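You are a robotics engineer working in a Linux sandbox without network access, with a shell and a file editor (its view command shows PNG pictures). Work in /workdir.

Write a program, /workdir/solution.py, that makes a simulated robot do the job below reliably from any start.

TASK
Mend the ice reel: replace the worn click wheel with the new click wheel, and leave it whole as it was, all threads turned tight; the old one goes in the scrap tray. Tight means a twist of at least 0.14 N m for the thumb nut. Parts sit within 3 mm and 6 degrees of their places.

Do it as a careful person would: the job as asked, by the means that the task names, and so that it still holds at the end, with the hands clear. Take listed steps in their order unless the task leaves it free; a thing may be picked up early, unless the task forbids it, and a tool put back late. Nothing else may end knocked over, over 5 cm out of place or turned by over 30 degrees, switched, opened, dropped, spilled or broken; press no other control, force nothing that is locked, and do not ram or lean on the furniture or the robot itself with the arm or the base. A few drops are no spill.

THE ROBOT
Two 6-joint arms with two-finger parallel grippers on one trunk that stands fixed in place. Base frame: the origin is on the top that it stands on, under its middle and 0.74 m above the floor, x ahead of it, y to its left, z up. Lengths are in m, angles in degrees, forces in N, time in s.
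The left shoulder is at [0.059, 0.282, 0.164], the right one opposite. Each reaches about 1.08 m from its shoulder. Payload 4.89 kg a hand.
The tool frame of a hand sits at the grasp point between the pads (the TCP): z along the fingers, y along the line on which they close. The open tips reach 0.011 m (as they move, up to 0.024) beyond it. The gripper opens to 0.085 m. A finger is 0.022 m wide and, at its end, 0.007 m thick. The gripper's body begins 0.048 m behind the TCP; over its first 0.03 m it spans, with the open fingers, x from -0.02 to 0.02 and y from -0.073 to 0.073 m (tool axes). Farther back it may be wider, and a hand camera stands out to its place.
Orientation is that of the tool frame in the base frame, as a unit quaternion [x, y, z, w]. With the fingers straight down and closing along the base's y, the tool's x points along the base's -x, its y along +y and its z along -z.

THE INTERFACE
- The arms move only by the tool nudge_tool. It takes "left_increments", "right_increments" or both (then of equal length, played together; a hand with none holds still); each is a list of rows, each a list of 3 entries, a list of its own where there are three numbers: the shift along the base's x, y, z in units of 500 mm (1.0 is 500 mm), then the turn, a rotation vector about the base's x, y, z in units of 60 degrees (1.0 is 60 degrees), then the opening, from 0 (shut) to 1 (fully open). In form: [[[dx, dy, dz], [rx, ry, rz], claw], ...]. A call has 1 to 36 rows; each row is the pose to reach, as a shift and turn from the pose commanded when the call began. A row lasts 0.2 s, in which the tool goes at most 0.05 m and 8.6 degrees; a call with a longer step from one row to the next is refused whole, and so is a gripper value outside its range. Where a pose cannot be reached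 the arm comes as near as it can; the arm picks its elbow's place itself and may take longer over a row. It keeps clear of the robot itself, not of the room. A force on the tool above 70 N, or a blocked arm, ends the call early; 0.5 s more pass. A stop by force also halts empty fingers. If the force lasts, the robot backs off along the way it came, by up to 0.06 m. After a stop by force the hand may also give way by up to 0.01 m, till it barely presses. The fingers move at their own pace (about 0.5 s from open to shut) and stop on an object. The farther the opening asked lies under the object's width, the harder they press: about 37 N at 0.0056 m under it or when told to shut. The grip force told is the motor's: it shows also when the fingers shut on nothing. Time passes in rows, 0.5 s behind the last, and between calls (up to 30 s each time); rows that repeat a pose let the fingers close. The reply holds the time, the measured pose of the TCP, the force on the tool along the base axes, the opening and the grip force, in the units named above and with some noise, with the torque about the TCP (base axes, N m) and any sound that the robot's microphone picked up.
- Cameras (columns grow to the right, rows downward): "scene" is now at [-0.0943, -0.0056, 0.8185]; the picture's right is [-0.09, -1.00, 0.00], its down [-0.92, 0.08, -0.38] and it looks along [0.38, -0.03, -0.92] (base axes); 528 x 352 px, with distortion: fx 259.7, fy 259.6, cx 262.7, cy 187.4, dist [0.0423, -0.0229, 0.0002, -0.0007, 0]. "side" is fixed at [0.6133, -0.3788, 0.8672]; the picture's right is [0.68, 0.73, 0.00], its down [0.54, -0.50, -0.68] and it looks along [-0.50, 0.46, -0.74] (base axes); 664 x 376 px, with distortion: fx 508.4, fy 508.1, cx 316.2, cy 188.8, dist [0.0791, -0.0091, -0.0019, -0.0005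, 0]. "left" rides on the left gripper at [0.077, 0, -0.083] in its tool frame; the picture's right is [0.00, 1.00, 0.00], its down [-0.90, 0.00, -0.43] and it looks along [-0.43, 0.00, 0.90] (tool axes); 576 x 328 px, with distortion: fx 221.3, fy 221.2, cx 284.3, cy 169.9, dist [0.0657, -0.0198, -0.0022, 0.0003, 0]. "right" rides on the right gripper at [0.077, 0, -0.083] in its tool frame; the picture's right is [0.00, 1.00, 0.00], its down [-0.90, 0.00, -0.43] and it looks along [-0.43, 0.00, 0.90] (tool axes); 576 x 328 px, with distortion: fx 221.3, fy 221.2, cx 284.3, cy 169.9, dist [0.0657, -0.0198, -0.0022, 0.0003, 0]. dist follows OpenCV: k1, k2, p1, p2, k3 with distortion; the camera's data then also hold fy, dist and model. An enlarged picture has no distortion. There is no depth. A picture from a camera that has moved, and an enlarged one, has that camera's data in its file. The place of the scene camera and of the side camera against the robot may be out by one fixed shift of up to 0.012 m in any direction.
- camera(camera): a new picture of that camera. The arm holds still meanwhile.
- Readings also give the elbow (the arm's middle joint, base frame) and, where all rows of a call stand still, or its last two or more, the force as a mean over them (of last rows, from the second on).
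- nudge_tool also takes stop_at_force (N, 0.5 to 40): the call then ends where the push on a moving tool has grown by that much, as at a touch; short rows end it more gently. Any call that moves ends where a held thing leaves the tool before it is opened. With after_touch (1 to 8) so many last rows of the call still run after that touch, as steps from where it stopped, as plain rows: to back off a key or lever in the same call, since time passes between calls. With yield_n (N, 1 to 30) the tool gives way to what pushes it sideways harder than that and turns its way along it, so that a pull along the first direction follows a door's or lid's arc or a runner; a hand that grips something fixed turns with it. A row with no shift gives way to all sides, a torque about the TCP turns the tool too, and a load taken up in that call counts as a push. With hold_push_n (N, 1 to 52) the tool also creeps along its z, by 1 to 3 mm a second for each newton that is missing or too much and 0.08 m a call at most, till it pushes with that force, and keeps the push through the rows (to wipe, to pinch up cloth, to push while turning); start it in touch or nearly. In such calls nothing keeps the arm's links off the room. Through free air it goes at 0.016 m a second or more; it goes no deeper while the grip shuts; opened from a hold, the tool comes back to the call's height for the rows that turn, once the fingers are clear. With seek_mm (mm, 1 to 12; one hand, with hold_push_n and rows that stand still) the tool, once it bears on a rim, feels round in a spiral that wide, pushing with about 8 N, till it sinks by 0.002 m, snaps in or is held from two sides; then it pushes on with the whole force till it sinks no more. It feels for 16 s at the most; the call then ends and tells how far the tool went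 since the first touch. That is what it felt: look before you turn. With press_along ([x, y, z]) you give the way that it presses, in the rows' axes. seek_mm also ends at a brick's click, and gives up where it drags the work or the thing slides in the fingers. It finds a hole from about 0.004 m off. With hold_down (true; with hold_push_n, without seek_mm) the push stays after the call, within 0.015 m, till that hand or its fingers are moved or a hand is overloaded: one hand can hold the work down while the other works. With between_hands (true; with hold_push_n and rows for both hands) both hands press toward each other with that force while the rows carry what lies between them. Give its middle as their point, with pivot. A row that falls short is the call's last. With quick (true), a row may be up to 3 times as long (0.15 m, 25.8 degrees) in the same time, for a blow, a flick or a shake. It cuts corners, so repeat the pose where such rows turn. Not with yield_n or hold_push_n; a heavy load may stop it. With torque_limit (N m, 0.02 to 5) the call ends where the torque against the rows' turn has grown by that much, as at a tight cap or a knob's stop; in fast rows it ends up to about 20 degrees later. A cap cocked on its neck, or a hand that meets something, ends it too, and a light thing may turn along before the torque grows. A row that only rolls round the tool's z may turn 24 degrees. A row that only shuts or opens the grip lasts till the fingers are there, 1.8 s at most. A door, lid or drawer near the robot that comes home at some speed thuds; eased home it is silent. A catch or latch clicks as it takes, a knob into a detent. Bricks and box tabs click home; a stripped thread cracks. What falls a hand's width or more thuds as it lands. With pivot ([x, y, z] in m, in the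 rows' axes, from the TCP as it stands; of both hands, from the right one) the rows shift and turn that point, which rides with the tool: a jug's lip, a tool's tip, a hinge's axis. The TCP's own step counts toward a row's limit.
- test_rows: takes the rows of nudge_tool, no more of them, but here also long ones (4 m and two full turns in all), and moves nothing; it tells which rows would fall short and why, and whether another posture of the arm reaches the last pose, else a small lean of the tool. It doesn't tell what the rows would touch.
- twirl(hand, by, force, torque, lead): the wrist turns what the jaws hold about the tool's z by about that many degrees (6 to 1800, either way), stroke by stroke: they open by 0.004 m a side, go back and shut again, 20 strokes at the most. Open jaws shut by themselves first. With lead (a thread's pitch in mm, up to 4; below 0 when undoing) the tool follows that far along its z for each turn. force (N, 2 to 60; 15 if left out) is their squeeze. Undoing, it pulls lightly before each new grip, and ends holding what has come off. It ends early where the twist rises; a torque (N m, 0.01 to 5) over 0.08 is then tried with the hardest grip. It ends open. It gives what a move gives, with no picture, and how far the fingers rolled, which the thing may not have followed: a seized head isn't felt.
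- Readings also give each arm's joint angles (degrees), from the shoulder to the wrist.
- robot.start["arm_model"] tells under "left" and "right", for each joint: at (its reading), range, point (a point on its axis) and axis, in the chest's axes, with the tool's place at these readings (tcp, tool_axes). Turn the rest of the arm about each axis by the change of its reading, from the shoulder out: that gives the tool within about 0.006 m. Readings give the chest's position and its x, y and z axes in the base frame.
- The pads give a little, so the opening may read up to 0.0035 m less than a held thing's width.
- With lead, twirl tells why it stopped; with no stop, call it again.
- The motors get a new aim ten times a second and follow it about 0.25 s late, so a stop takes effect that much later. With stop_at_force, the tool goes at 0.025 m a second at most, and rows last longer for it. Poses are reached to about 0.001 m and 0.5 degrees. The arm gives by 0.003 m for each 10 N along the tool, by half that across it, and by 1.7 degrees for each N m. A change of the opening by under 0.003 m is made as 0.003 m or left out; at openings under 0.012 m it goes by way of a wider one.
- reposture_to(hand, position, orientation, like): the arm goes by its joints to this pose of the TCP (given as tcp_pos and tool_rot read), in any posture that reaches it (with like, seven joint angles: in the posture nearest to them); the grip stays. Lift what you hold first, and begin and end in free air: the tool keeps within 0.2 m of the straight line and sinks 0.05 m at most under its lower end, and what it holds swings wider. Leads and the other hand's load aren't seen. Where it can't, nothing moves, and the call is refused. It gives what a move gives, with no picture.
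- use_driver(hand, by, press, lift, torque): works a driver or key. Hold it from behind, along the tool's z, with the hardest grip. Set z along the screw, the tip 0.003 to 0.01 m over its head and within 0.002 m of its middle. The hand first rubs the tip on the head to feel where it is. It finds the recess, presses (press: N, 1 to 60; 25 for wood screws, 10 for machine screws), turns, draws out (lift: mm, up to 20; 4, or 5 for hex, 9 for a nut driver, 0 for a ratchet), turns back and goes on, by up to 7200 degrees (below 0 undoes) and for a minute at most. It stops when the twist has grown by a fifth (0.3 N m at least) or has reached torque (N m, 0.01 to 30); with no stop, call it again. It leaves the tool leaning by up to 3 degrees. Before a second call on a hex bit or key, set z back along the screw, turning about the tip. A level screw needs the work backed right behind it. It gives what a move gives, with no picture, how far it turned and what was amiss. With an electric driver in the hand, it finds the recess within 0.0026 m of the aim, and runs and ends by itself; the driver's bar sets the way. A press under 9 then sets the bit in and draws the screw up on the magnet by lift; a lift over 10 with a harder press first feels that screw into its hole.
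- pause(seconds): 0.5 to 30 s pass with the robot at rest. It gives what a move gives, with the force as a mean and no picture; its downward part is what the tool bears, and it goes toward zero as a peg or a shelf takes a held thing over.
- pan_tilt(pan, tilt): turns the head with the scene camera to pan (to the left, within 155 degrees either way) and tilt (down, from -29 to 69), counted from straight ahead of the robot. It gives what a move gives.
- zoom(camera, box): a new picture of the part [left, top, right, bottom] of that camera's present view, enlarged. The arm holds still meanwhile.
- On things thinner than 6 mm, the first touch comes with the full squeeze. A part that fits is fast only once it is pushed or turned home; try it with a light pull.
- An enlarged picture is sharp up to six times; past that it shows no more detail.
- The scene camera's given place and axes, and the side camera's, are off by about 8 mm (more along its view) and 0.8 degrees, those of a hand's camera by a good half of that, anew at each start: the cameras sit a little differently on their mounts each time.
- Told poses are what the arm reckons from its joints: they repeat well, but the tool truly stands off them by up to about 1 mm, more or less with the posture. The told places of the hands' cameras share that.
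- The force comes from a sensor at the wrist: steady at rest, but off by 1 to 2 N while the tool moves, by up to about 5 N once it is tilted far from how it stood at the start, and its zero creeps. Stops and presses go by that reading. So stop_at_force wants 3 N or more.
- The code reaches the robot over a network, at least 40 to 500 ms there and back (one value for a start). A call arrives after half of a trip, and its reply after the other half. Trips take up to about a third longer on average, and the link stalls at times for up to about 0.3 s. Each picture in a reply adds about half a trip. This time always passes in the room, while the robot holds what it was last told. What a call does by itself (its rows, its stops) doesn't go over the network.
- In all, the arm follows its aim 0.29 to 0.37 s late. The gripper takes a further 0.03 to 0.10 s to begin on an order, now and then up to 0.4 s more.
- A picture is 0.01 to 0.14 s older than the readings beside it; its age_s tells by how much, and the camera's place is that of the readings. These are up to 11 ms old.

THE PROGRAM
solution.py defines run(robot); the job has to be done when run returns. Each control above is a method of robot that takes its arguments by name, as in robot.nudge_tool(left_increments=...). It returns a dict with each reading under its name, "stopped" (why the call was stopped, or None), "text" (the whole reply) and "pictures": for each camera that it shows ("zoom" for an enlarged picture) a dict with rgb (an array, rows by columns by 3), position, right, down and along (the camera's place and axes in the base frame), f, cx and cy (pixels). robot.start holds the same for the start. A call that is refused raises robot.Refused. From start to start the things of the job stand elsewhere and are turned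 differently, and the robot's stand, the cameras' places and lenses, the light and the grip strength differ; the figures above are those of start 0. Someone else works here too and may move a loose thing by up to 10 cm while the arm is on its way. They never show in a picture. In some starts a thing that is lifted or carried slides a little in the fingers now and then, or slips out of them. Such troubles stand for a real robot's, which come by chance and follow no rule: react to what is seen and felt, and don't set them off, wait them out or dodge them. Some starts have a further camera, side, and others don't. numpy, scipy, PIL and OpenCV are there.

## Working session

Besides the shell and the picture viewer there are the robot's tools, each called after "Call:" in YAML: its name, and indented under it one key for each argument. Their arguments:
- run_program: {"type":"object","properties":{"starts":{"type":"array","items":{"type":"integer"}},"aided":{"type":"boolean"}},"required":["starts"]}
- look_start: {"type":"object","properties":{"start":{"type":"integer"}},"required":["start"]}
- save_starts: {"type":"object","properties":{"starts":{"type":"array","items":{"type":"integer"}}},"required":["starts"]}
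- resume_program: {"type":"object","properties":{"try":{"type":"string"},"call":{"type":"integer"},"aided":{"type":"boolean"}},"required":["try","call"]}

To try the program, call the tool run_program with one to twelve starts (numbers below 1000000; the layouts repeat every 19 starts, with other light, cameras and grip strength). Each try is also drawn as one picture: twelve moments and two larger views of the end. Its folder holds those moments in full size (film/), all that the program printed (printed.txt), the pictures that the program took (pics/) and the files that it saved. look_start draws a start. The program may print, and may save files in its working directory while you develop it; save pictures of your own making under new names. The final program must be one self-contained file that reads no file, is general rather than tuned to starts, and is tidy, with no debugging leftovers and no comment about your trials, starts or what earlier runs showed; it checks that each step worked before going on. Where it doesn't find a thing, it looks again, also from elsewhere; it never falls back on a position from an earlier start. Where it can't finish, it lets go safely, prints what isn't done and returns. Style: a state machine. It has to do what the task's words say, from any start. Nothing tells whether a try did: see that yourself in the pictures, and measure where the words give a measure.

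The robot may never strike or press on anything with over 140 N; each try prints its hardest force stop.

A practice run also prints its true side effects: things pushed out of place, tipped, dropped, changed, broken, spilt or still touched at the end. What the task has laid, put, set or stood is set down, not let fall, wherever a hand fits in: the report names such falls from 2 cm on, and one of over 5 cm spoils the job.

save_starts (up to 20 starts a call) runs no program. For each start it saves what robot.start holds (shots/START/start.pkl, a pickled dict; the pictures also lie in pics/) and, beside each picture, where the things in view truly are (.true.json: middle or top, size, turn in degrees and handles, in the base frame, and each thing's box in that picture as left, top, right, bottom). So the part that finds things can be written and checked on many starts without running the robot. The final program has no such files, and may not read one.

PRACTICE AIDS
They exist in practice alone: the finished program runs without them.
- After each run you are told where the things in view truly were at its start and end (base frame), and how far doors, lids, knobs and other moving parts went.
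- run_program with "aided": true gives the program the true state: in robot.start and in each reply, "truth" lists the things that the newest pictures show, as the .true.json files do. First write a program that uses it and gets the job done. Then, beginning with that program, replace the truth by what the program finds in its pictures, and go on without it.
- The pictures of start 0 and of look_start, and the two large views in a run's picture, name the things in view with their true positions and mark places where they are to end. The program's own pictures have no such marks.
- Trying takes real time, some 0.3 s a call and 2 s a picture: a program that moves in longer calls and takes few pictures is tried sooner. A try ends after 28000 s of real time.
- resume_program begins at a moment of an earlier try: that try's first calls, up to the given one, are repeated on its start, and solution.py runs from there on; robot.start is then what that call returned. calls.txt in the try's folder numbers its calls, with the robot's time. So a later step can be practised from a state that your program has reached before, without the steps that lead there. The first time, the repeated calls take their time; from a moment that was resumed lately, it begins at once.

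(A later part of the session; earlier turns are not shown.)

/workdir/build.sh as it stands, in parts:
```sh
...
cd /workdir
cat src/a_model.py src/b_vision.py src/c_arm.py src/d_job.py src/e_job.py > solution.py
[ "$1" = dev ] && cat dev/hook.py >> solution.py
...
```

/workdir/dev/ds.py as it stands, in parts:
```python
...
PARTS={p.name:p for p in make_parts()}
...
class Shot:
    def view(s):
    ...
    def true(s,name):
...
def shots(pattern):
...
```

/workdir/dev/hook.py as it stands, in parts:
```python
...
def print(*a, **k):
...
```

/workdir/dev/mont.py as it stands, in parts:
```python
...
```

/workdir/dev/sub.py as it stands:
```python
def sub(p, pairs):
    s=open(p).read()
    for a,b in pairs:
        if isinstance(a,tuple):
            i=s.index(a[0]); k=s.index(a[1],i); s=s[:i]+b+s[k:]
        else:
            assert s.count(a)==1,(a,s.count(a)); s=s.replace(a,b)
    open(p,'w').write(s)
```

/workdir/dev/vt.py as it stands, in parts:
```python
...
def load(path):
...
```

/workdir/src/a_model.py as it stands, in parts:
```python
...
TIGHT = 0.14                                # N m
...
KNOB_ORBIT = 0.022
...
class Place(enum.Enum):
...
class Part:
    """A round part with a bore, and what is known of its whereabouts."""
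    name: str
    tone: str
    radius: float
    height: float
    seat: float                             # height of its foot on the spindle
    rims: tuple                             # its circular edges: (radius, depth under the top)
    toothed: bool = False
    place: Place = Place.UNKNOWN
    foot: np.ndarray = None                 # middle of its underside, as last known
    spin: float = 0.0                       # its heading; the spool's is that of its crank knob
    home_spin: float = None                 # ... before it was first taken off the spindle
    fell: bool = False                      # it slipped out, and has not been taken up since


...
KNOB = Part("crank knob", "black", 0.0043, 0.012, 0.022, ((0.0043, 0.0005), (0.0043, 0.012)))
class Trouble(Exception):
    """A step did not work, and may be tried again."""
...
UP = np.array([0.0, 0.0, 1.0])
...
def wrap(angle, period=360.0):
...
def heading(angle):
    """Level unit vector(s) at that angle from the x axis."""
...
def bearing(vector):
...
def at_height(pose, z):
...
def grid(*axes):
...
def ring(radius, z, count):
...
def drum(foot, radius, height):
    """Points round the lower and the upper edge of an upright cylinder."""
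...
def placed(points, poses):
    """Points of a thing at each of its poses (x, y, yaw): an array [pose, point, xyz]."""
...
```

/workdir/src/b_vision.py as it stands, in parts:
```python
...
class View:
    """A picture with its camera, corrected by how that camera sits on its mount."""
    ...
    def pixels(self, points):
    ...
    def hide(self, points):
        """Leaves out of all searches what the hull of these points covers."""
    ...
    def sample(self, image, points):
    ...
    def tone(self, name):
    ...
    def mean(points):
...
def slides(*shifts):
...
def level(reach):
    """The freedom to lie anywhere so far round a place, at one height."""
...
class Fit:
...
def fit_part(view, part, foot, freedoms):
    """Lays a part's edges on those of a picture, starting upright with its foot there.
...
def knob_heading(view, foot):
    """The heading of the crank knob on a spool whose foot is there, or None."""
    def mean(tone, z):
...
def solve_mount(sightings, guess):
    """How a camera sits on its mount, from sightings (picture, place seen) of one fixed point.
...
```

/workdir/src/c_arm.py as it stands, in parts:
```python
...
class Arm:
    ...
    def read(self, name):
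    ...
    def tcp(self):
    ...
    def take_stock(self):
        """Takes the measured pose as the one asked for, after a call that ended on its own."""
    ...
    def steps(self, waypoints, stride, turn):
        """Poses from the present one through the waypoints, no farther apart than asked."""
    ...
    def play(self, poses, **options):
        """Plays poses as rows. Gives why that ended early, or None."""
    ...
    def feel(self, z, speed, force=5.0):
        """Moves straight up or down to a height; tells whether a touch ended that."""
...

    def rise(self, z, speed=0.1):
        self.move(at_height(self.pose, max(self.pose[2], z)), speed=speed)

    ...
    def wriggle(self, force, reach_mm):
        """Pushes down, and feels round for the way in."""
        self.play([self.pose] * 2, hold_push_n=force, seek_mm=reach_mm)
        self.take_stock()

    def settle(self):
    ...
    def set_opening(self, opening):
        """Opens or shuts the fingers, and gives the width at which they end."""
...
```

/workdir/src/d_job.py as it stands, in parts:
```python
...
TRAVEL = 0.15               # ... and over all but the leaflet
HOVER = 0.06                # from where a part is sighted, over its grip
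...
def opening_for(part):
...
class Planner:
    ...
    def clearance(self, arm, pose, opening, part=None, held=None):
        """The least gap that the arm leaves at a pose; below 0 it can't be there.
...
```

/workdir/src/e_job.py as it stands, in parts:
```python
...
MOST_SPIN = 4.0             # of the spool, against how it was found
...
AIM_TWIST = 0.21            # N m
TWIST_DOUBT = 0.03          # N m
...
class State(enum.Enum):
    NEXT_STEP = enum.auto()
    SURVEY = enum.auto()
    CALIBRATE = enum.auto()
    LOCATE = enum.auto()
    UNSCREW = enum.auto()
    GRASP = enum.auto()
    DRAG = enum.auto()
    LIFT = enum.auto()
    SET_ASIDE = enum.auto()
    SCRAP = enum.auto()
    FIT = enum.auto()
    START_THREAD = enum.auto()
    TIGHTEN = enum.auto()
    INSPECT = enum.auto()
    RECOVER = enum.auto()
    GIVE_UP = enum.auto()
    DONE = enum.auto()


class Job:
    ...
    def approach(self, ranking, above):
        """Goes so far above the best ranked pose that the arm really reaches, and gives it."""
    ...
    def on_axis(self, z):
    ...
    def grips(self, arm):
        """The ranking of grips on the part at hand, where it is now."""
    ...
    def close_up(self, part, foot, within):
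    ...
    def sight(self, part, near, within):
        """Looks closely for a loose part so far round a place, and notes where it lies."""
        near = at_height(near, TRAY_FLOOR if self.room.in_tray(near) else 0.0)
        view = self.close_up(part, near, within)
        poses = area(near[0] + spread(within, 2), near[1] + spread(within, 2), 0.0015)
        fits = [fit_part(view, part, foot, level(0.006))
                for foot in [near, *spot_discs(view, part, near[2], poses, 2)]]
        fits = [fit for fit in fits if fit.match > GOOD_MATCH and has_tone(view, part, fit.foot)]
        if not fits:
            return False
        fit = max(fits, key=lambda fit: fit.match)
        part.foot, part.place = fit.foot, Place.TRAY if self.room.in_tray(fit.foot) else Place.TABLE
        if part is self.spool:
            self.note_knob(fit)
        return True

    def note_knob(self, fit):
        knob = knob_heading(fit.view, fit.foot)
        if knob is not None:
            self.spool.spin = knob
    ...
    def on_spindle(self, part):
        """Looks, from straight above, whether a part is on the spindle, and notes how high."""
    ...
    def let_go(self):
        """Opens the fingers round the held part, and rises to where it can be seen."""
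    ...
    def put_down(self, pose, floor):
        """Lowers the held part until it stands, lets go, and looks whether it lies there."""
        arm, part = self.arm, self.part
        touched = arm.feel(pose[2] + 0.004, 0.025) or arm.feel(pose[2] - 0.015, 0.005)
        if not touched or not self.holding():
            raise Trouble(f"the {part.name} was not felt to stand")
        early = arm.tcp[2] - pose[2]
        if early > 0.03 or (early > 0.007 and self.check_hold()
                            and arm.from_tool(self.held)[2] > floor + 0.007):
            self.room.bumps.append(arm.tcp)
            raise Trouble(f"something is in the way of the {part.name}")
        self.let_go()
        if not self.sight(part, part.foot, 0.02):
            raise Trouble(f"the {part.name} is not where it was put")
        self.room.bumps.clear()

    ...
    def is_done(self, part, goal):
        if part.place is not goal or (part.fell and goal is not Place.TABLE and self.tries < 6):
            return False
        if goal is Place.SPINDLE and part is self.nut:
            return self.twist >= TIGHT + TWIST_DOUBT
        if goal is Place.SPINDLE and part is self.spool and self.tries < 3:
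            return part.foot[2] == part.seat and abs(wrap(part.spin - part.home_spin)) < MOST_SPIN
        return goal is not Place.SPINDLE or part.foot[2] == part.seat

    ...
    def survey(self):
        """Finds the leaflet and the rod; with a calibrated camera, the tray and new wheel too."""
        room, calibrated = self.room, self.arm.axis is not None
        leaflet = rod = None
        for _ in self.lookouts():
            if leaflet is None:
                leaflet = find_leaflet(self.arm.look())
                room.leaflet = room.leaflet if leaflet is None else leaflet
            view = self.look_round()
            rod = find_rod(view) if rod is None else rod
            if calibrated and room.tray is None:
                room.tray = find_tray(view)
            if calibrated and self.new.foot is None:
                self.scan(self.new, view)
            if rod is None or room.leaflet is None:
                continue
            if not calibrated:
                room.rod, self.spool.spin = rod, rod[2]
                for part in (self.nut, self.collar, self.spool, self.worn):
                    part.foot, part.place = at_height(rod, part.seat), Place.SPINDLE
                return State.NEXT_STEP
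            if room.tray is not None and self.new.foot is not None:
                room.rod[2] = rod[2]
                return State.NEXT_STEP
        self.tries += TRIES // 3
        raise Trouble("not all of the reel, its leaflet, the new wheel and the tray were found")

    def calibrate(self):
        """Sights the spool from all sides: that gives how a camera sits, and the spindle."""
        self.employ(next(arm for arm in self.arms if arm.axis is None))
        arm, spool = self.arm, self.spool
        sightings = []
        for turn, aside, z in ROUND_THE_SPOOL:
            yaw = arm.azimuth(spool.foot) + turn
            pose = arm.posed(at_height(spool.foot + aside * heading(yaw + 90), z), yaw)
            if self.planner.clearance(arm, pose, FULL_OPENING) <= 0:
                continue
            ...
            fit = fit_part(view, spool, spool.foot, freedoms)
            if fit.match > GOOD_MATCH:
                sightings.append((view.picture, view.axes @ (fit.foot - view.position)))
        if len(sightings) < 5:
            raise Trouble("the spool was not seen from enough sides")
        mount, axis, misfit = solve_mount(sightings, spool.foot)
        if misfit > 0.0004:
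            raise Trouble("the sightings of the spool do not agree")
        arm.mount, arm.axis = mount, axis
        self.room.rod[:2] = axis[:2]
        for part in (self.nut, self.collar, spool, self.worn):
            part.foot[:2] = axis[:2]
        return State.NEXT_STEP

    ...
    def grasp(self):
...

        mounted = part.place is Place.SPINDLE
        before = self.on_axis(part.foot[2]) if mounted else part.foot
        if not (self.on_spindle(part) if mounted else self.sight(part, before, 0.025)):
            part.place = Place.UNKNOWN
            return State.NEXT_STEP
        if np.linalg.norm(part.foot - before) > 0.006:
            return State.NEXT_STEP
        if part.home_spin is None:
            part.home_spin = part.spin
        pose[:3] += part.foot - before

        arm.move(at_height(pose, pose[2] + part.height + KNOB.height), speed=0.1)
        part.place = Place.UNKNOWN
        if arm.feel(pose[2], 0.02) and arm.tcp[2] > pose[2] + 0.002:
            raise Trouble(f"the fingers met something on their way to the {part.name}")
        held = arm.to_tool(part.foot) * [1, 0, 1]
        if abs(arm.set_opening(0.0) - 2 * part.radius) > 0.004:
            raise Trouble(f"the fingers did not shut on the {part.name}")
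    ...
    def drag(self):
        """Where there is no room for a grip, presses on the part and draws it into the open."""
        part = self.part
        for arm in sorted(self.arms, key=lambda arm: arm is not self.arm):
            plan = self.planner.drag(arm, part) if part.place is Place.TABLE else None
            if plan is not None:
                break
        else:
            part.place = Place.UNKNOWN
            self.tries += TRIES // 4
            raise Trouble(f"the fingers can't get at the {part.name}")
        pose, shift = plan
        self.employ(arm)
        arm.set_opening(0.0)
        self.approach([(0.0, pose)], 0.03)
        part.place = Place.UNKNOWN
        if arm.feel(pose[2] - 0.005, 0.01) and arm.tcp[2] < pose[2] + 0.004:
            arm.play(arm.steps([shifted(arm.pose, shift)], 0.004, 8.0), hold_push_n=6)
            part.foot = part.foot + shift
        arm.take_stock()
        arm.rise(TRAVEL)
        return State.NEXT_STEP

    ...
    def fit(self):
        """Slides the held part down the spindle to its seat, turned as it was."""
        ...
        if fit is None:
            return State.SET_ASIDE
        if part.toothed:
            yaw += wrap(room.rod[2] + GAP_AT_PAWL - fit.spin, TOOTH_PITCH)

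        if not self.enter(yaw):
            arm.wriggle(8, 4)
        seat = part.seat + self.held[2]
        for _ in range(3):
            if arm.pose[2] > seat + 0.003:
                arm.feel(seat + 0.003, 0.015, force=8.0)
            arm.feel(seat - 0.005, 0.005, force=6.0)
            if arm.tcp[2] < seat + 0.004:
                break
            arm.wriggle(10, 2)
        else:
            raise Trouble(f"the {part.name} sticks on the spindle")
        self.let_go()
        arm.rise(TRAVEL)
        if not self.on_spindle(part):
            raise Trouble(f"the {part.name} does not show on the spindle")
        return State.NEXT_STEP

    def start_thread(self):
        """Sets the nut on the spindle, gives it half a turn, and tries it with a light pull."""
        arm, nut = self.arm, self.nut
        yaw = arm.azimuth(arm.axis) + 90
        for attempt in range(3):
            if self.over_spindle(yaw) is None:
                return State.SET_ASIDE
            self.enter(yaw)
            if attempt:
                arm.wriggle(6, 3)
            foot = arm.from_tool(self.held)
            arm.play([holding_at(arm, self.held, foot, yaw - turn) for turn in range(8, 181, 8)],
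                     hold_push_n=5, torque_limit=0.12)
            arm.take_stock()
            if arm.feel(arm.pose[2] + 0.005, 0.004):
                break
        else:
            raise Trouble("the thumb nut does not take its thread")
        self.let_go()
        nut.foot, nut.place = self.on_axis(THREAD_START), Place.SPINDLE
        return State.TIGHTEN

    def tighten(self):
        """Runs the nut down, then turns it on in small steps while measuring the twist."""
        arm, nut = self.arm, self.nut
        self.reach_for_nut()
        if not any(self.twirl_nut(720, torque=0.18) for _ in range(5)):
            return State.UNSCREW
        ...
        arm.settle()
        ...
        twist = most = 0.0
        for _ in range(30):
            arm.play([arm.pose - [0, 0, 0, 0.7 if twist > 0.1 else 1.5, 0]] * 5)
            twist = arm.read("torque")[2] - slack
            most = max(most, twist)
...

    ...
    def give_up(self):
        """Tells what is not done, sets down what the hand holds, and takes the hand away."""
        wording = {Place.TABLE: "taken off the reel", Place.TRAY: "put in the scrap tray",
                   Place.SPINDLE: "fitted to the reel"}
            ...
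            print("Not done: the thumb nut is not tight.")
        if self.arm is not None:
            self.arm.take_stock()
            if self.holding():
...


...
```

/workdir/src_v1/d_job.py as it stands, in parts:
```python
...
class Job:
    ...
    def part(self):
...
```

```bash
cd /workdir && grep -l -i "crack" runs/*/dev.txt | wc -l; grep -h -o -i -E "sound[^|]*" runs/01[3-9]*/dev.txt | sort | uniq -c | sort -rn | head; awk '/^== .* tighten/{f=1} f' runs/019_start2016/dev.txt | sed 's/stops so far: 1, the hardest at 70 N//' | cut -c1-230 | sed -n 4,40p; python3 - <<'E'
import pickle
L=pickle.load(open('/workdir/runs/019_start2016/log.pkl','rb'))
for e in L:
    if e['fn']=='pic' and e['n']>42: print(e['n'],e['state'],[(x['name'][:8],x['centre'],x['yaw']) for x in e['truth'] if x['name'] in('reel spool','drag collar','thumb nut')])
E
python3 dev/pp.py /tmp/a.png 2 1.0 019_start2016:47,48
```

```text
0
    fit_part #47 thumb nut mid [0.2306 0.02   0.0994] tilt 0.0 spin 0.0 m 0.45 true ([0.23, 0.02, 0.1], -171.0, 0)
    has_tone #47 thumb nut True
      718.4 nudge_tool {'stop_at_force': 5.0} p [0.2307, 0.0211, 0.1184] F [-0.5, 0.6, -0.2] Tz -0.01 w 0.0389 : 
      719.6 nudge_tool {} p [0.2302, 0.0199, 0.1185] F [-0.6, 0.6, -0.1] Tz 0.0 w 0.0389 : 
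      772.5 twirl {'hand': 'left', 'by': 720, 'lead': 1.0, 'force': 25, 'torque': 0.18} p [0.2302, 0.0199, 0.1157] F [-0.7, 0.2, -0.6] Tz 0.0 w 0.0415 :  | fingers rolled: 720.0 | strokes: 6
      773.7 nudge_tool {} p [0.2302, 0.0202, 0.1169] F [-1.2, 0.8, -0.8] Tz -0.02 w 0.0415 : 
      826.5 twirl {'hand': 'left', 'by': 720, 'lead': 1.0, 'force': 25, 'torque': 0.18} p [0.2301, 0.02, 0.1142] F [-0.6, -0.6, 0.0] Tz -0.01 w 0.0415 :  | fingers rolled: 720.0 | strokes: 6
      827.7 nudge_tool {} p [0.2301, 0.0205, 0.1147] F [-1.0, -0.6, 0.4] Tz -0.02 w 0.0415 : 
      876.6 twirl {'hand': 'left', 'by': 720, 'lead': 1.0, 'force': 25, 'torque': 0.18} p [0.2303, 0.0195, 0.1125] F [-0.8, -0.1, -0.1] Tz -0.02 w 0.0415 :  | fingers rolled: 530.0 | strokes: 6 | stopped: the twist at the wrist ro
      879.0 nudge_tool {} p [0.2303, 0.0198, 0.1132] F [-1.0, -0.4, -0.1] Tz -0.02 w 0.0415 : 
      880.3 nudge_tool {} p [0.2295, 0.0207, 0.1132] F [-1.0, -0.5, 0.5] Tz -0.01 w 0.0415 : 
      881.5 nudge_tool {} p [0.2301, 0.0199, 0.1131] F [-0.9, 0.0, 0.6] Tz -0.02 w 0.0415 : 
      883.5 nudge_tool {} p [0.2306, 0.0203, 0.1132] F [-0.7, 0.0, 0.0] Tz -0.01 w 0.0415 : 
      885.5 nudge_tool {} p [0.2305, 0.0202, 0.1133] F [-0.6, -0.7, 1.0] Tz -0.03 w 0.0281 : 
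      887.4 nudge_tool {} p [0.2305, 0.0201, 0.1133] F [-1.0, -1.0, -0.2] Tz 0.14 w 0.0275 : 
      889.2 nudge_tool {} p [0.2305, 0.02, 0.1133] F [-0.7, -1.2, 0.1] Tz 0.17 w 0.0275 : 
      891.0 nudge_tool {} p [0.2306, 0.0201, 0.1133] F [0.0, -0.8, 0.2] Tz 0.15 w 0.0275 : 
      892.9 nudge_tool {} p [0.2307, 0.02, 0.1133] F [-0.5, -1.1, -0.1] Tz 0.21 w 0.0275 : 
      894.9 nudge_tool {} p [0.2306, 0.0201, 0.1133] F [-0.4, -0.1, 0.2] Tz 0.0 w 0.0383 : 
      896.5 nudge_tool {} p [0.2306, 0.02, 0.1603] F [-0.7, 0.2, -0.4] Tz 0.0 w 0.0383 : 
    fit_part #48 thumb nut mid [0.2305 0.0202 0.0927] tilt 0.0 spin 0.0 m 0.46 true ([0.23, 0.02, 0.093], 12.0, 0)
    has_tone #48 thumb nut True
== 896.5 inspect  [left] real 974
      899.4 nudge_tool {} p [0.2306, 0.02, 0.1601] F [-0.5, -0.1, -0.6] Tz 0.0 w 0.0847 : 
      902.8 nudge_tool {} p [0.2203, -0.3202, 0.2598] F [-0.7, 0.3, 0.0] Tz 0.01 w 0.0847 : 
    find_tray #49 [ 0.219 -0.319 89.5  ] true ([0.22, -0.32, 0.004], -90.0, None)
    fit_part #50 worn click wheel mid [ 0.2188 -0.3321  0.009 ] tilt 0.0 spin 3.8 m 0.56 true ([0.219, -0.333, 0.009], -113.0, 0)
    fit_part #50 worn click wheel mid [ 0.2187 -0.3321  0.009 ] tilt 0.0 spin 4.0 m 0.56 true ([0.219, -0.333, 0.009], -113.0, 0)
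    has_tone #50 worn click wheel True
    has_tone #50 worn click wheel True
      907.9 nudge_tool {} p [0.2204, -0.32, 0.3399] F [-0.8, -0.2, -0.2] Tz -0.02 w 0.0847 : 
      912.5 nudge_tool {} p [0.4798, 0.2101, 0.4001] F [-0.5, -0.2, 0.0] Tz -0.01 w 0.0847 : 
The reel is mended, and its thumb nut is tight with 0.22 N m.
== end real 990 pictures 50
43 fit [('reel spo', [0.23, 0.02, 0.069], -90.0), ('drag col', [0.23, 0.019, 0.117], -90.0), ('thumb nu', [0.223, -0.176, 0.008], -126.0)]
44 fit [('reel spo', [0.23, 0.02, 0.069], -139.0), ('drag col', [0.23, 0.02, 0.079], -90.0), ('thumb nu', [0.223, -0.176, 0.008], -126.0)]
45 grasp [('reel spo', [0.23, 0.02, 0.069], -139.0), ('drag col', [0.23, 0.02, 0.079], -90.0), ('thumb nu', [0.223, -0.176, 0.008], -126.0)]
46 start_thread [('reel spo', [0.23, 0.02, 0.069], -139.0), ('drag col', [0.23, 0.02, 0.079], -90.0), ('thumb nu', [0.23, 0.021, 0.12], 5.0)]
47 tighten [('reel spo', [0.23, 0.02, 0.069], -139.0), ('drag col', [0.23, 0.02, 0.079], -90.0), ('thumb nu', [0.23, 0.02, 0.1], -171.0)]
48 tighten [('reel spo', [0.23, 0.02, 0.069], -139.0), ('drag col', [0.23, 0.02, 0.079], -90.0), ('thumb nu', [0.23, 0.02, 0.093], 12.0)]
49 inspect [('reel spo', [0.23, 0.02, 0.069], -139.0), ('drag col', [0.23, 0.02, 0.079], -90.0), ('thumb nu', [0.23, 0.02, 0.093], 12.0)]
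50 inspect [('reel spo', [0.23, 0.02, 0.069], -139.0), ('drag col', [0.23, 0.02, 0.079], -90.0), ('thumb nu', [0.23, 0.02, 0.093], 12.0)]
```

View /tmp/a.png

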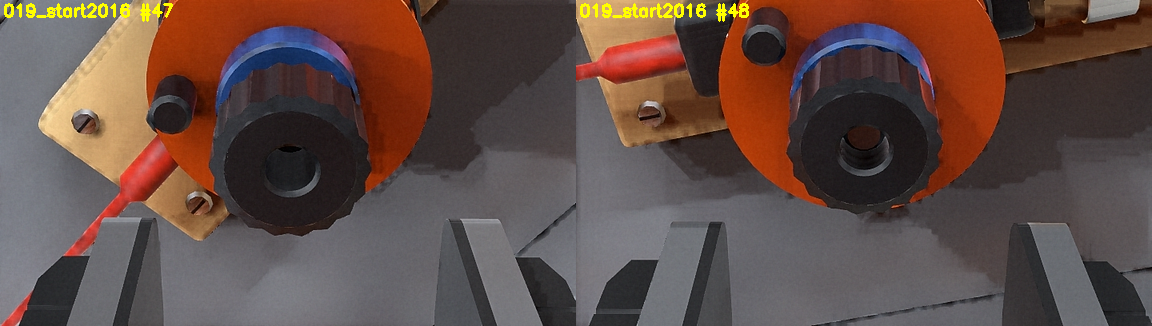

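```bash
cd /workdir && python3 - <<'E'
import sys; sys.path.insert(0,'dev')
from sub import sub
sub('src/c_arm.py',[
('''        """Pushes down, and feels round for the way in."""
        self.play([self.pose] * 2, hold_push_n=force, seek_mm=reach_mm)
        self.take_stock()
''','''        """Pushes down, feels round for the way in, and backs off till it is out of touch."""
        self.play([self.pose] * 2, hold_push_n=force, seek_mm=reach_mm)
        self.take_stock()
        self.feel(self.pose[2] + 0.002, 0.01, force=15.0)
'''),
('''    def rise(self, z, speed=0.1):
''','''    def land(self, z, beyond, speed):
        """Feels down to where a touch is expected, slowly at the end; tells whether one came."""
        return self.feel(z + 0.0035, speed, force=7.0) or self.feel(z - beyond, 0.005)

    def rise(self, z, speed=0.1):
''')])
sub('src/e_job.py',[
("""    FIT = enum.auto()
""","""    FIT = enum.auto()
    TURN_SPOOL = enum.auto()
"""),
("""        touched = arm.feel(pose[2] + 0.004, 0.025) or arm.feel(pose[2] - 0.015, 0.005)
        if not touched or not self.holding():
""","""        if not arm.land(pose[2], 0.015, 0.025) or not self.holding():
"""),
("""        if goal is Place.SPINDLE and part is self.spool and self.tries < 3:
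            return part.foot[2] == part.seat and abs(wrap(part.spin - part.home_spin)) < MOST_SPIN
""",""),
("""            plan = self.planner.drag(arm, part) if part.place is Place.TABLE else None
""","""            plan = None if part.place is Place.SPINDLE else self.planner.drag(arm, part)
"""),
(("""        for _ in range(3):
            if arm.pose[2] > seat + 0.003:""","""    def start_thread(self):"""),
'''        for _ in range(3):
            arm.land(seat, 0.005, 0.015)
            if arm.tcp[2] < seat + 0.003:
                break
            arm.wriggle(10, 2)
        else:
            raise Trouble(f"the {part.name} sticks on the spindle")
        self.let_go()
        arm.rise(TRAVEL)
        if not self.on_spindle(part):
            raise Trouble(f"the {part.name} does not show on the spindle")
        return State.TURN_SPOOL if part is self.collar else State.NEXT_STEP

    def turn_spool(self):
        """Looks at the crank knob, and turns the spool until that stands as it was found."""
        arm, spool, planner = self.arm, self.spool, self.planner
        foot, opening = self.on_axis(spool.seat), opening_for(spool)
        for _ in range(6):
            self.note_knob(self.close_up(spool, foot, 0.012), foot)
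            miss = wrap(spool.home_spin - spool.spin)
            if abs(miss) < MOST_SPIN:
                break
            turn = np.array([0, 0, 0, np.clip(miss, -50, 50), 0])
            ranking = [(merit, pose) for merit, pose in planner.grips(arm, spool, foot)
                       if all(planner.clearance(arm, pose + share * turn, opening, spool) > 0
                              for share in (0.3, 0.7, 1.0))]
            arm.set_opening(opening)
            pose = self.approach(ranking, HOVER)
            if arm.feel(pose[2], 0.025):
                raise Trouble("the fingers met something on their way to the spool")
            arm.set_opening(0.0)
            arm.play(arm.steps([pose + turn], 0.01, 3.0), torque_limit=0.2)
            spool.spin += arm.pose[3] - pose[3]
            arm.set_opening(opening)
            arm.rise(TRAVEL)
        return State.NEXT_STEP

'''),
("""        if part is self.spool:
            self.note_knob(fit)
        return True

    def note_knob(self, fit):
        knob = knob_heading(fit.view, fit.foot)
""","""        if part is self.spool:
            self.note_knob(view, fit.foot)
        return True

    def note_knob(self, view, foot):
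        knob = knob_heading(view, foot)
"""),
("""            self.note_knob(fit)
        return True

    def holding""","""            self.note_knob(view, fit.foot)
        return True

    def holding"""),
("""        for _ in range(30):
            arm.play([arm.pose - [0, 0, 0, 0.7 if twist > 0.1 else 1.5, 0]] * 5)
""","""        for _ in range(45):
            turn = 0.4 + 0.6 * (1 - max(twist, 0) / AIM_TWIST)
            arm.play([arm.pose - [0, 0, 0, turn, 0]] * 5)
"""),
(("""        wording = {Place.TABLE""","""        if self.arm is not None:
            self.arm.take_stock()"""),
"""        wording = {Place.TABLE: "set the {} aside", Place.TRAY: "put the {} in the scrap tray",
                   Place.SPINDLE: "fit the {} to the reel"}
        undone = [wording[goal].format(part.name) for part, goal in self.steps]
        if self.twist < TIGHT + TWIST_DOUBT:
            undone.append("tighten the thumb nut")
        print(f"Not done: {'; '.join(undone) or 'the last look at the work'}.")
"""),
])
E
grep -n "MOST_SPIN\|note_knob" src/e_job.py; grep -n "elif arm.opening" -B8 -A6 src/e_job.py; grep -c "" src/*.py
```

```text
14:MOST_SPIN = 4.0             # of the spool, against how it was found
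172:            self.note_knob(view, fit.foot)
175:    def note_knob(self, view, foot):
197:            self.note_knob(view, fit.foot)
537:            self.note_knob(self.close_up(spool, foot, 0.012), foot)
539:            if abs(miss) < MOST_SPIN:
632-        arm.take_stock()
633-        if self.holding():
634-            arm.feel(max(arm.pose[2], TRAVEL), 0.02, force=25.0)
635-            if self.holding() and arm.from_tool(self.held)[2] > SPINDLE_TOP:
636-                return State.SET_ASIDE
637-        if self.held is not None:
638-            self.part.fell = not self.holding()
639-            self.let_go()
640:        elif arm.opening < opening_for(self.part):
641-            arm.set_opening(opening_for(self.part))
642-        arm.rise(TRAVEL, speed=0.05)
643-        return State.NEXT_STEP
644-
645-    def give_up(self):
646-        """Tells what is not done, sets down what the hand holds, and takes the hand away."""
src/a_model.py:190
src/b_vision.py:380
src/c_arm.py:304
src/d_job.py:159
src/e_job.py:663
```

```bash
cd /workdir && python3 - <<'E'
import sys; sys.path.insert(0,'dev')
from sub import sub
sub('src/c_arm.py',[("self.feel(z + 0.0035, speed, force=7.0)","self.feel(z + 0.004, speed, force=7.0)")])
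sub('src/a_model.py',[("""    home_spin: float = None                 # ... before it was first taken off the spindle
""","""    home_spin: float = 0.0                  # ... before the job began
""")])
sub('src/e_job.py',[
("if arm.tcp[2] < seat + 0.003:","if arm.tcp[2] < seat + 0.004:"),
("""        elif arm.opening < opening_for(self.part):
            arm.set_opening(opening_for(self.part))
""","""        elif arm.opening == 0:
            arm.set_opening(max(arm.width + 0.011, opening_for(self.part)))
"""),
("""        if part.home_spin is None:
            part.home_spin = part.spin
""",""),
("""                room.rod, self.spool.spin = rod, rod[2]
""","""                room.rod = rod
"""),
('''        """Sights the spool from all sides: that gives how a camera sits, and the spindle."""''',
 '''        """Sights the spool from all sides, for a camera's mount, the spindle and the knob."""'''),
("""        arm.mount, arm.axis = mount, axis
""","""        knobs = [knob_heading(View(picture, mount), axis) for picture, _ in sightings]
        knobs = np.array([knob for knob in knobs if knob is not None])
        if not len(knobs):
            raise Trouble("the crank knob was not seen")
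        spool.spin = spool.home_spin = min(knobs, key=lambda knob: abs(wrap(knobs - knob)).sum())
        arm.mount, arm.axis = mount, axis
"""),
])
E
cat > dev/t15.py <<'E'
exec(open('/workdir/dev/ds.py').read())
import multiprocessing as mp, itertools
def one(run):
    S=shots(run); out=[]
    for side in ('right','left'):
        C=[s for s in S if s.state=='calibrate' and s.side==side]; sg=[]
        for s in C:
            v=s.view(); r=[c for c in s.calls if c['fn']=='fit_part'][0]['r']
            if r[3]>0.25: sg.append((v.picture|s.told, v.axes@(r[0]-v.position))); foot=[c for c in s.calls if c['fn']=='fit_part'][0]['a'][1]
        m,ax,_=solve_mount(sg,foot)
        k=[knob_heading(View(p,m),ax) for p,_ in sg]; kn=np.array([x for x in k if x is not None])
        out.append((run,side,round(min(kn,key=lambda x:abs(wrap(kn-x)).sum()),1),[None if x is None else round(x) for x in k]))
    # the look before the spool is turned: any picture with the collar seated and no nut
    return out
runs=[d.split('/')[-1] for d in sorted(glob.glob('/workdir/runs/01[5789]_*'))]
with mp.Pool(2) as p: R=[x for o in p.map(one,runs) for x in o]
a=np.array([r[2] for r in R]); print(len(a),a.mean(),a.std(),a.min(),a.max())
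for r in R[:8]: print(r)
print('bad singles',sum(1 for r in R for x in r[3] if x is not None and abs(x+90)>4),'none',sum(x is None for r in R for x in r[3]),'of',sum(len(r[3]) for r in R))
E
time python3 dev/t15.py
```

```text
84 -29.03452380952381 101.99868404151994 -176.8 174.2
('015_start1140', 'right', np.float64(-88.9), [-91, -49, 36, 80, -154, -89, -91])
('015_start1140', 'left', np.float64(-90.9), [129, -89, -93, -41, 78, 131, -91])
('015_start1141', 'right', np.float64(-90.2), [-91, -90, 26, 59, 171, -90, -90])
('015_start1141', 'left', np.float64(-90.3), [142, -89, -91, -13, 50, -91, -90])
('015_start1142', 'right', np.float64(-91.1), [-90, -92, -3, 107, -92, -90, -91])
('015_start1142', 'left', np.float64(-90.8), [-91, -89, -91, 20, 63, 136, -91])
('015_start1143', 'right', np.float64(-90.0), [-90, -93, -9, 61, 172, -89, -91])
('015_start1143', 'left', np.float64(123.8), [124, -179, -90, 33, 65, 114, -90])
bad singles 305 none 0 of 588
real	1m2.927s
user	1m12.401s
sys	0m10.727s
```

```bash
cd /workdir && cat > dev/t15.py <<'E'
exec(open('/workdir/dev/ds.py').read())
import multiprocessing as mp, itertools
def cover(v,foot,names):
    for n in names: p=PARTS[n]; v.hide(drum(at_height(foot,p.seat),p.radius+0.001,p.height))
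    return v
def one(run):
    S=shots(run); out=[]; col=[]
    for side in ('right','left'):
        C=[s for s in S if s.state=='calibrate' and s.side==side]; sg=[]
        for s in C:
            v=s.view(); r=[c for c in s.calls if c['fn']=='fit_part'][0]['r']
            if r[3]>0.25: sg.append((v.picture|s.told, v.axes@(r[0]-v.position))); foot=[c for c in s.calls if c['fn']=='fit_part'][0]['a'][1]
        m,ax,_=solve_mount(sg,foot)
        k=[knob_heading(cover(View(p,m),ax,('thumb nut','drag collar')),ax) for p,_ in sg]; kn=np.array([x for x in k if x is not None])
        out.append((run,side,round(min(kn,key=lambda x:abs(wrap(kn-x)).sum()),1),[None if x is None else round(x) for x in k]))
    for s in S:
        t=s.true('drag collar'); n=s.true('thumb nut')
        if s.zoom and s.state in('fit','grasp') and t and abs(t[0][2]-0.079)<0.002 and s.side=='left' and s.width>0.033 and np.linalg.norm((s.tcp-ax)[:2])<0.01:
            k=knob_heading(cover(s.view(),ax,('drag collar',)),ax); k0=knob_heading(s.view(),ax)
            col.append((run,s.n,None if k is None else round(wrap(k-s.true('spool')[1]),1),None if k0 is None else round(wrap(k0-s.true('spool')[1]),1)))
    return out,col
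runs=[d.split('/')[-1] for d in sorted(glob.glob('/workdir/runs/01[5789]_*'))]
with mp.Pool(2) as p: O=p.map(one,runs)
R=[x for o in O for x in o[0]]; C=[x for o in O for x in o[1]]
a=np.array([r[2] for r in R]); print(len(a),a.mean(),a.std(),a.min(),a.max())
for r in R[:6]: print(r)
print('bad singles',[x for r in R for x in r[3] if x is not None and abs(x+90)>4],'none',sum(x is None for r in R for x in r[3]),'of',sum(len(r[3]) for r in R))
for i in (2,3):
    c=np.array([x[i] for x in C if x[i] is not None]); print(len(C),len(c),c.mean(),c.std(),np.sort(np.abs(c))[-6:])
E
time python3 dev/t15.py
```

```text
84 -89.70952380952382 1.6172889608126433 -91.4 -78.2
('015_start1140', 'right', np.float64(-86.7), [13, -5, -92, -91, -87, -1, -91])
('015_start1140', 'left', np.float64(-90.2), [-90, -89, None, -91, -90, -91, -91])
('015_start1141', 'right', np.float64(-90.2), [-91, -28, -91, -90, -89, -90, -90])
('015_start1141', 'left', np.float64(-90.6), [-91, -89, None, -90, -91, -91, -90])
('015_start1142', 'right', np.float64(-91.0), [-51, -23, -92, -91, -92, -71, -91])
('015_start1142', 'left', np.float64(-91.1), [-91, -89, None, -91, -91, -91, -91])
bad singles [13, -5, -1, -28, -51, -23, -71, -68, -27, -31, -100, -21, -72, -39, -57, -3, -58, -20, 5, -27, -70, -24, -101, -54, -16, -85, -69, -25, -50, -14, -50, -28, -72, -6, -71, -35, -30, -47, -21, -24, -25, -21, -72, -23, -22, -53, -7, -72, -78, -72, -28, -55, -22, 7, -26, -77, -74, -11, -73, -98, -24, -84, -23, -23, -100, -77, -53, -21, -72, -54, -25, -70, 5, -25, -71, -41, -95, -13, -71, -22, -75, -24, -82, -21, -52, -22, -74, -98, -50, -1, -72, -99, -3, -50, -20, -49, -3, -101, -18, -25, -28, -99, -17, -47, -24, -101, -15] none 36 of 588
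82 82 -0.015853658536585387 2.3825826073870346 [3.8 3.9 4.1 4.4 6.9 7.5]
82 82 -0.01951219512195125 2.3787903784245943 [3.8 3.9 4.1 4.4 6.9 7.5]
real	1m0.291s
user	1m23.422s
sys	0m13.294s
```

```bash
cd /workdir && cat > dev/t16.py <<'E'
exec(open('/workdir/dev/ds.py').read())
import multiprocessing as mp, itertools
def rough(view, foot):
    def mean(tone, z):
        points = ring(0.8 * KNOB.radius, z, 12) + [KNOB_ORBIT, 0, foot[2] + KNOB.seat]
        values = view.sample(view.tone(tone), placed(points, poses))
        return np.nan_to_num(values, nan=np.nanmedian(values)).mean(axis=1)
    poses = grid([foot[0]], [foot[1]], np.arange(-180, 180, 1.0))
    rating = mean("black", 0.0005) + mean("black", KNOB.height) - mean("red", 0.0005)
    return poses[np.argmax(rating), 2], rating.max()-np.median(rating)
def one(run):
    S=shots(run); out=[]; sp=PARTS['spool']
    for s in S:
        t=s.true('spool'); c=s.true('drag collar'); n=s.true('thumb nut')
        if not(s.zoom and t and s.state in('fit','grasp') and abs(t[0][2]-0.069)<0.002 and s.width>0.033 and np.linalg.norm((s.tcp-t[0])[:2])<0.01): continue
        v=s.view(); foot=at_height(t[0],0.052); on=bool(c and abs(c[0][2]-0.079)<0.002)
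        f=fit_part(v,sp,foot,slides(0.003*UP)+level(0.001))
        r,q=rough(v,f.foot); k=knob_heading(v,f.foot)
        top=v.pixels(foot+0.034*UP+KNOB_ORBIT*heading(t[1]))
        out.append((run,s.n,on,round(wrap(r-t[1]),1),None if k is None else round(wrap(k-t[1]),1),round(q,2),round(f.match,2),top.round(),round(wrap(t[1]-bearing(v.position-foot)))))
    return out
runs=[d.split('/')[-1] for d in sorted(glob.glob('/workdir/runs/01[5789]_*'))]
with mp.Pool(2) as p: R=[x for o in p.map(one,runs) for x in o]
for on in (False,True):
    for i in (3,4):
        c=np.array([x[i] for x in R if x[i] is not None and x[2]==on]); print(on,i,len(c),c.mean().round(2),c.std().round(2),np.sort(np.abs(c))[-6:])
for r in R:
    if r[4] is None or abs(r[4])>3: print(r)
E
time python3 dev/t16.py | sed 's/np.float[0-9]*//g' | head -40
```

```text
False 3 88 2.22 1.81 [5. 5. 5. 5. 6. 7.]
False 4 88 -0.79 0.68 [1.8 1.9 1.9 2.  2.1 2.4]
True 3 83 0.77 0.61 [1. 1. 1. 2. 3. 3.]
True 4 83 -0.41 0.43 [1.1 1.1 1.2 1.2 1.3 1.6]
real	0m28.026s
user	0m38.169s
sys	0m5.939s
```

```bash
cd /workdir && cat > dev/t15.py <<'E'
exec(open('/workdir/dev/ds.py').read())
import multiprocessing as mp, itertools
def cover(v,foot):
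    v.hide(drum(foot+0.022*UP,0.015,0.027)); return v
def one(run):
    S=shots(run); out=[]
    for side in ('right','left'):
        k=[]
        for s in [s for s in S if s.state=='calibrate' and s.side==side]:
            r=[c for c in s.calls if c['fn']=='fit_part'][0]['r']
            if r[3]>0.25: k.append(knob_heading(cover(s.view(),r[0]),r[0]))
        kn=np.array([x for x in k if x is not None])
        out.append((run,side,round(min(kn,key=lambda x:abs(wrap(kn-x)).sum()),1),[None if x is None else round(x) for x in k]))
    return out
runs=[d.split('/')[-1] for d in sorted(glob.glob('/workdir/runs/01[5789]_*'))]
with mp.Pool(2) as p: R=[x for o in p.map(one,runs) for x in o]
a=np.array([r[2] for r in R]); print(len(a),a.mean(),a.std(),a.min(),a.max())
for r in R[:6]: print(r)
print('bad singles',len([x for r in R for x in r[3] if x is not None and abs(x+90)>4]),'none',sum(x is None for r in R for x in r[3]),'of',sum(len(r[3]) for r in R))
E
time python3 dev/t15.py; python3 dev/pp.py /tmp/a.png 2 1.0 015_start1140:3,4,8,12
```

```text
84 -89.77976190476191 2.2422235860808626 -91.4 -71.0
('015_start1140', 'right', np.float64(-90.5), [-10, -6, -91, -91, -91, -1, -92])
('015_start1140', 'left', np.float64(-90.8), [-90, -89, None, -91, -91, -91, -91])
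('015_start1141', 'right', np.float64(-90.0), [-71, -28, -91, -90, -88, -90, -91])
('015_start1141', 'left', np.float64(-89.9), [-87, -87, None, -90, -91, -90, -90])
('015_start1142', 'right', np.float64(-87.2), [-50, -23, -92, -91, -87, -68, -91])
('015_start1142', 'left', np.float64(-90.9), [-91, -89, None, -92, -91, -89, -91])
bad singles 110 none 34 of 588
real	0m38.732s
user	0m53.965s
sys	0m9.769s
```

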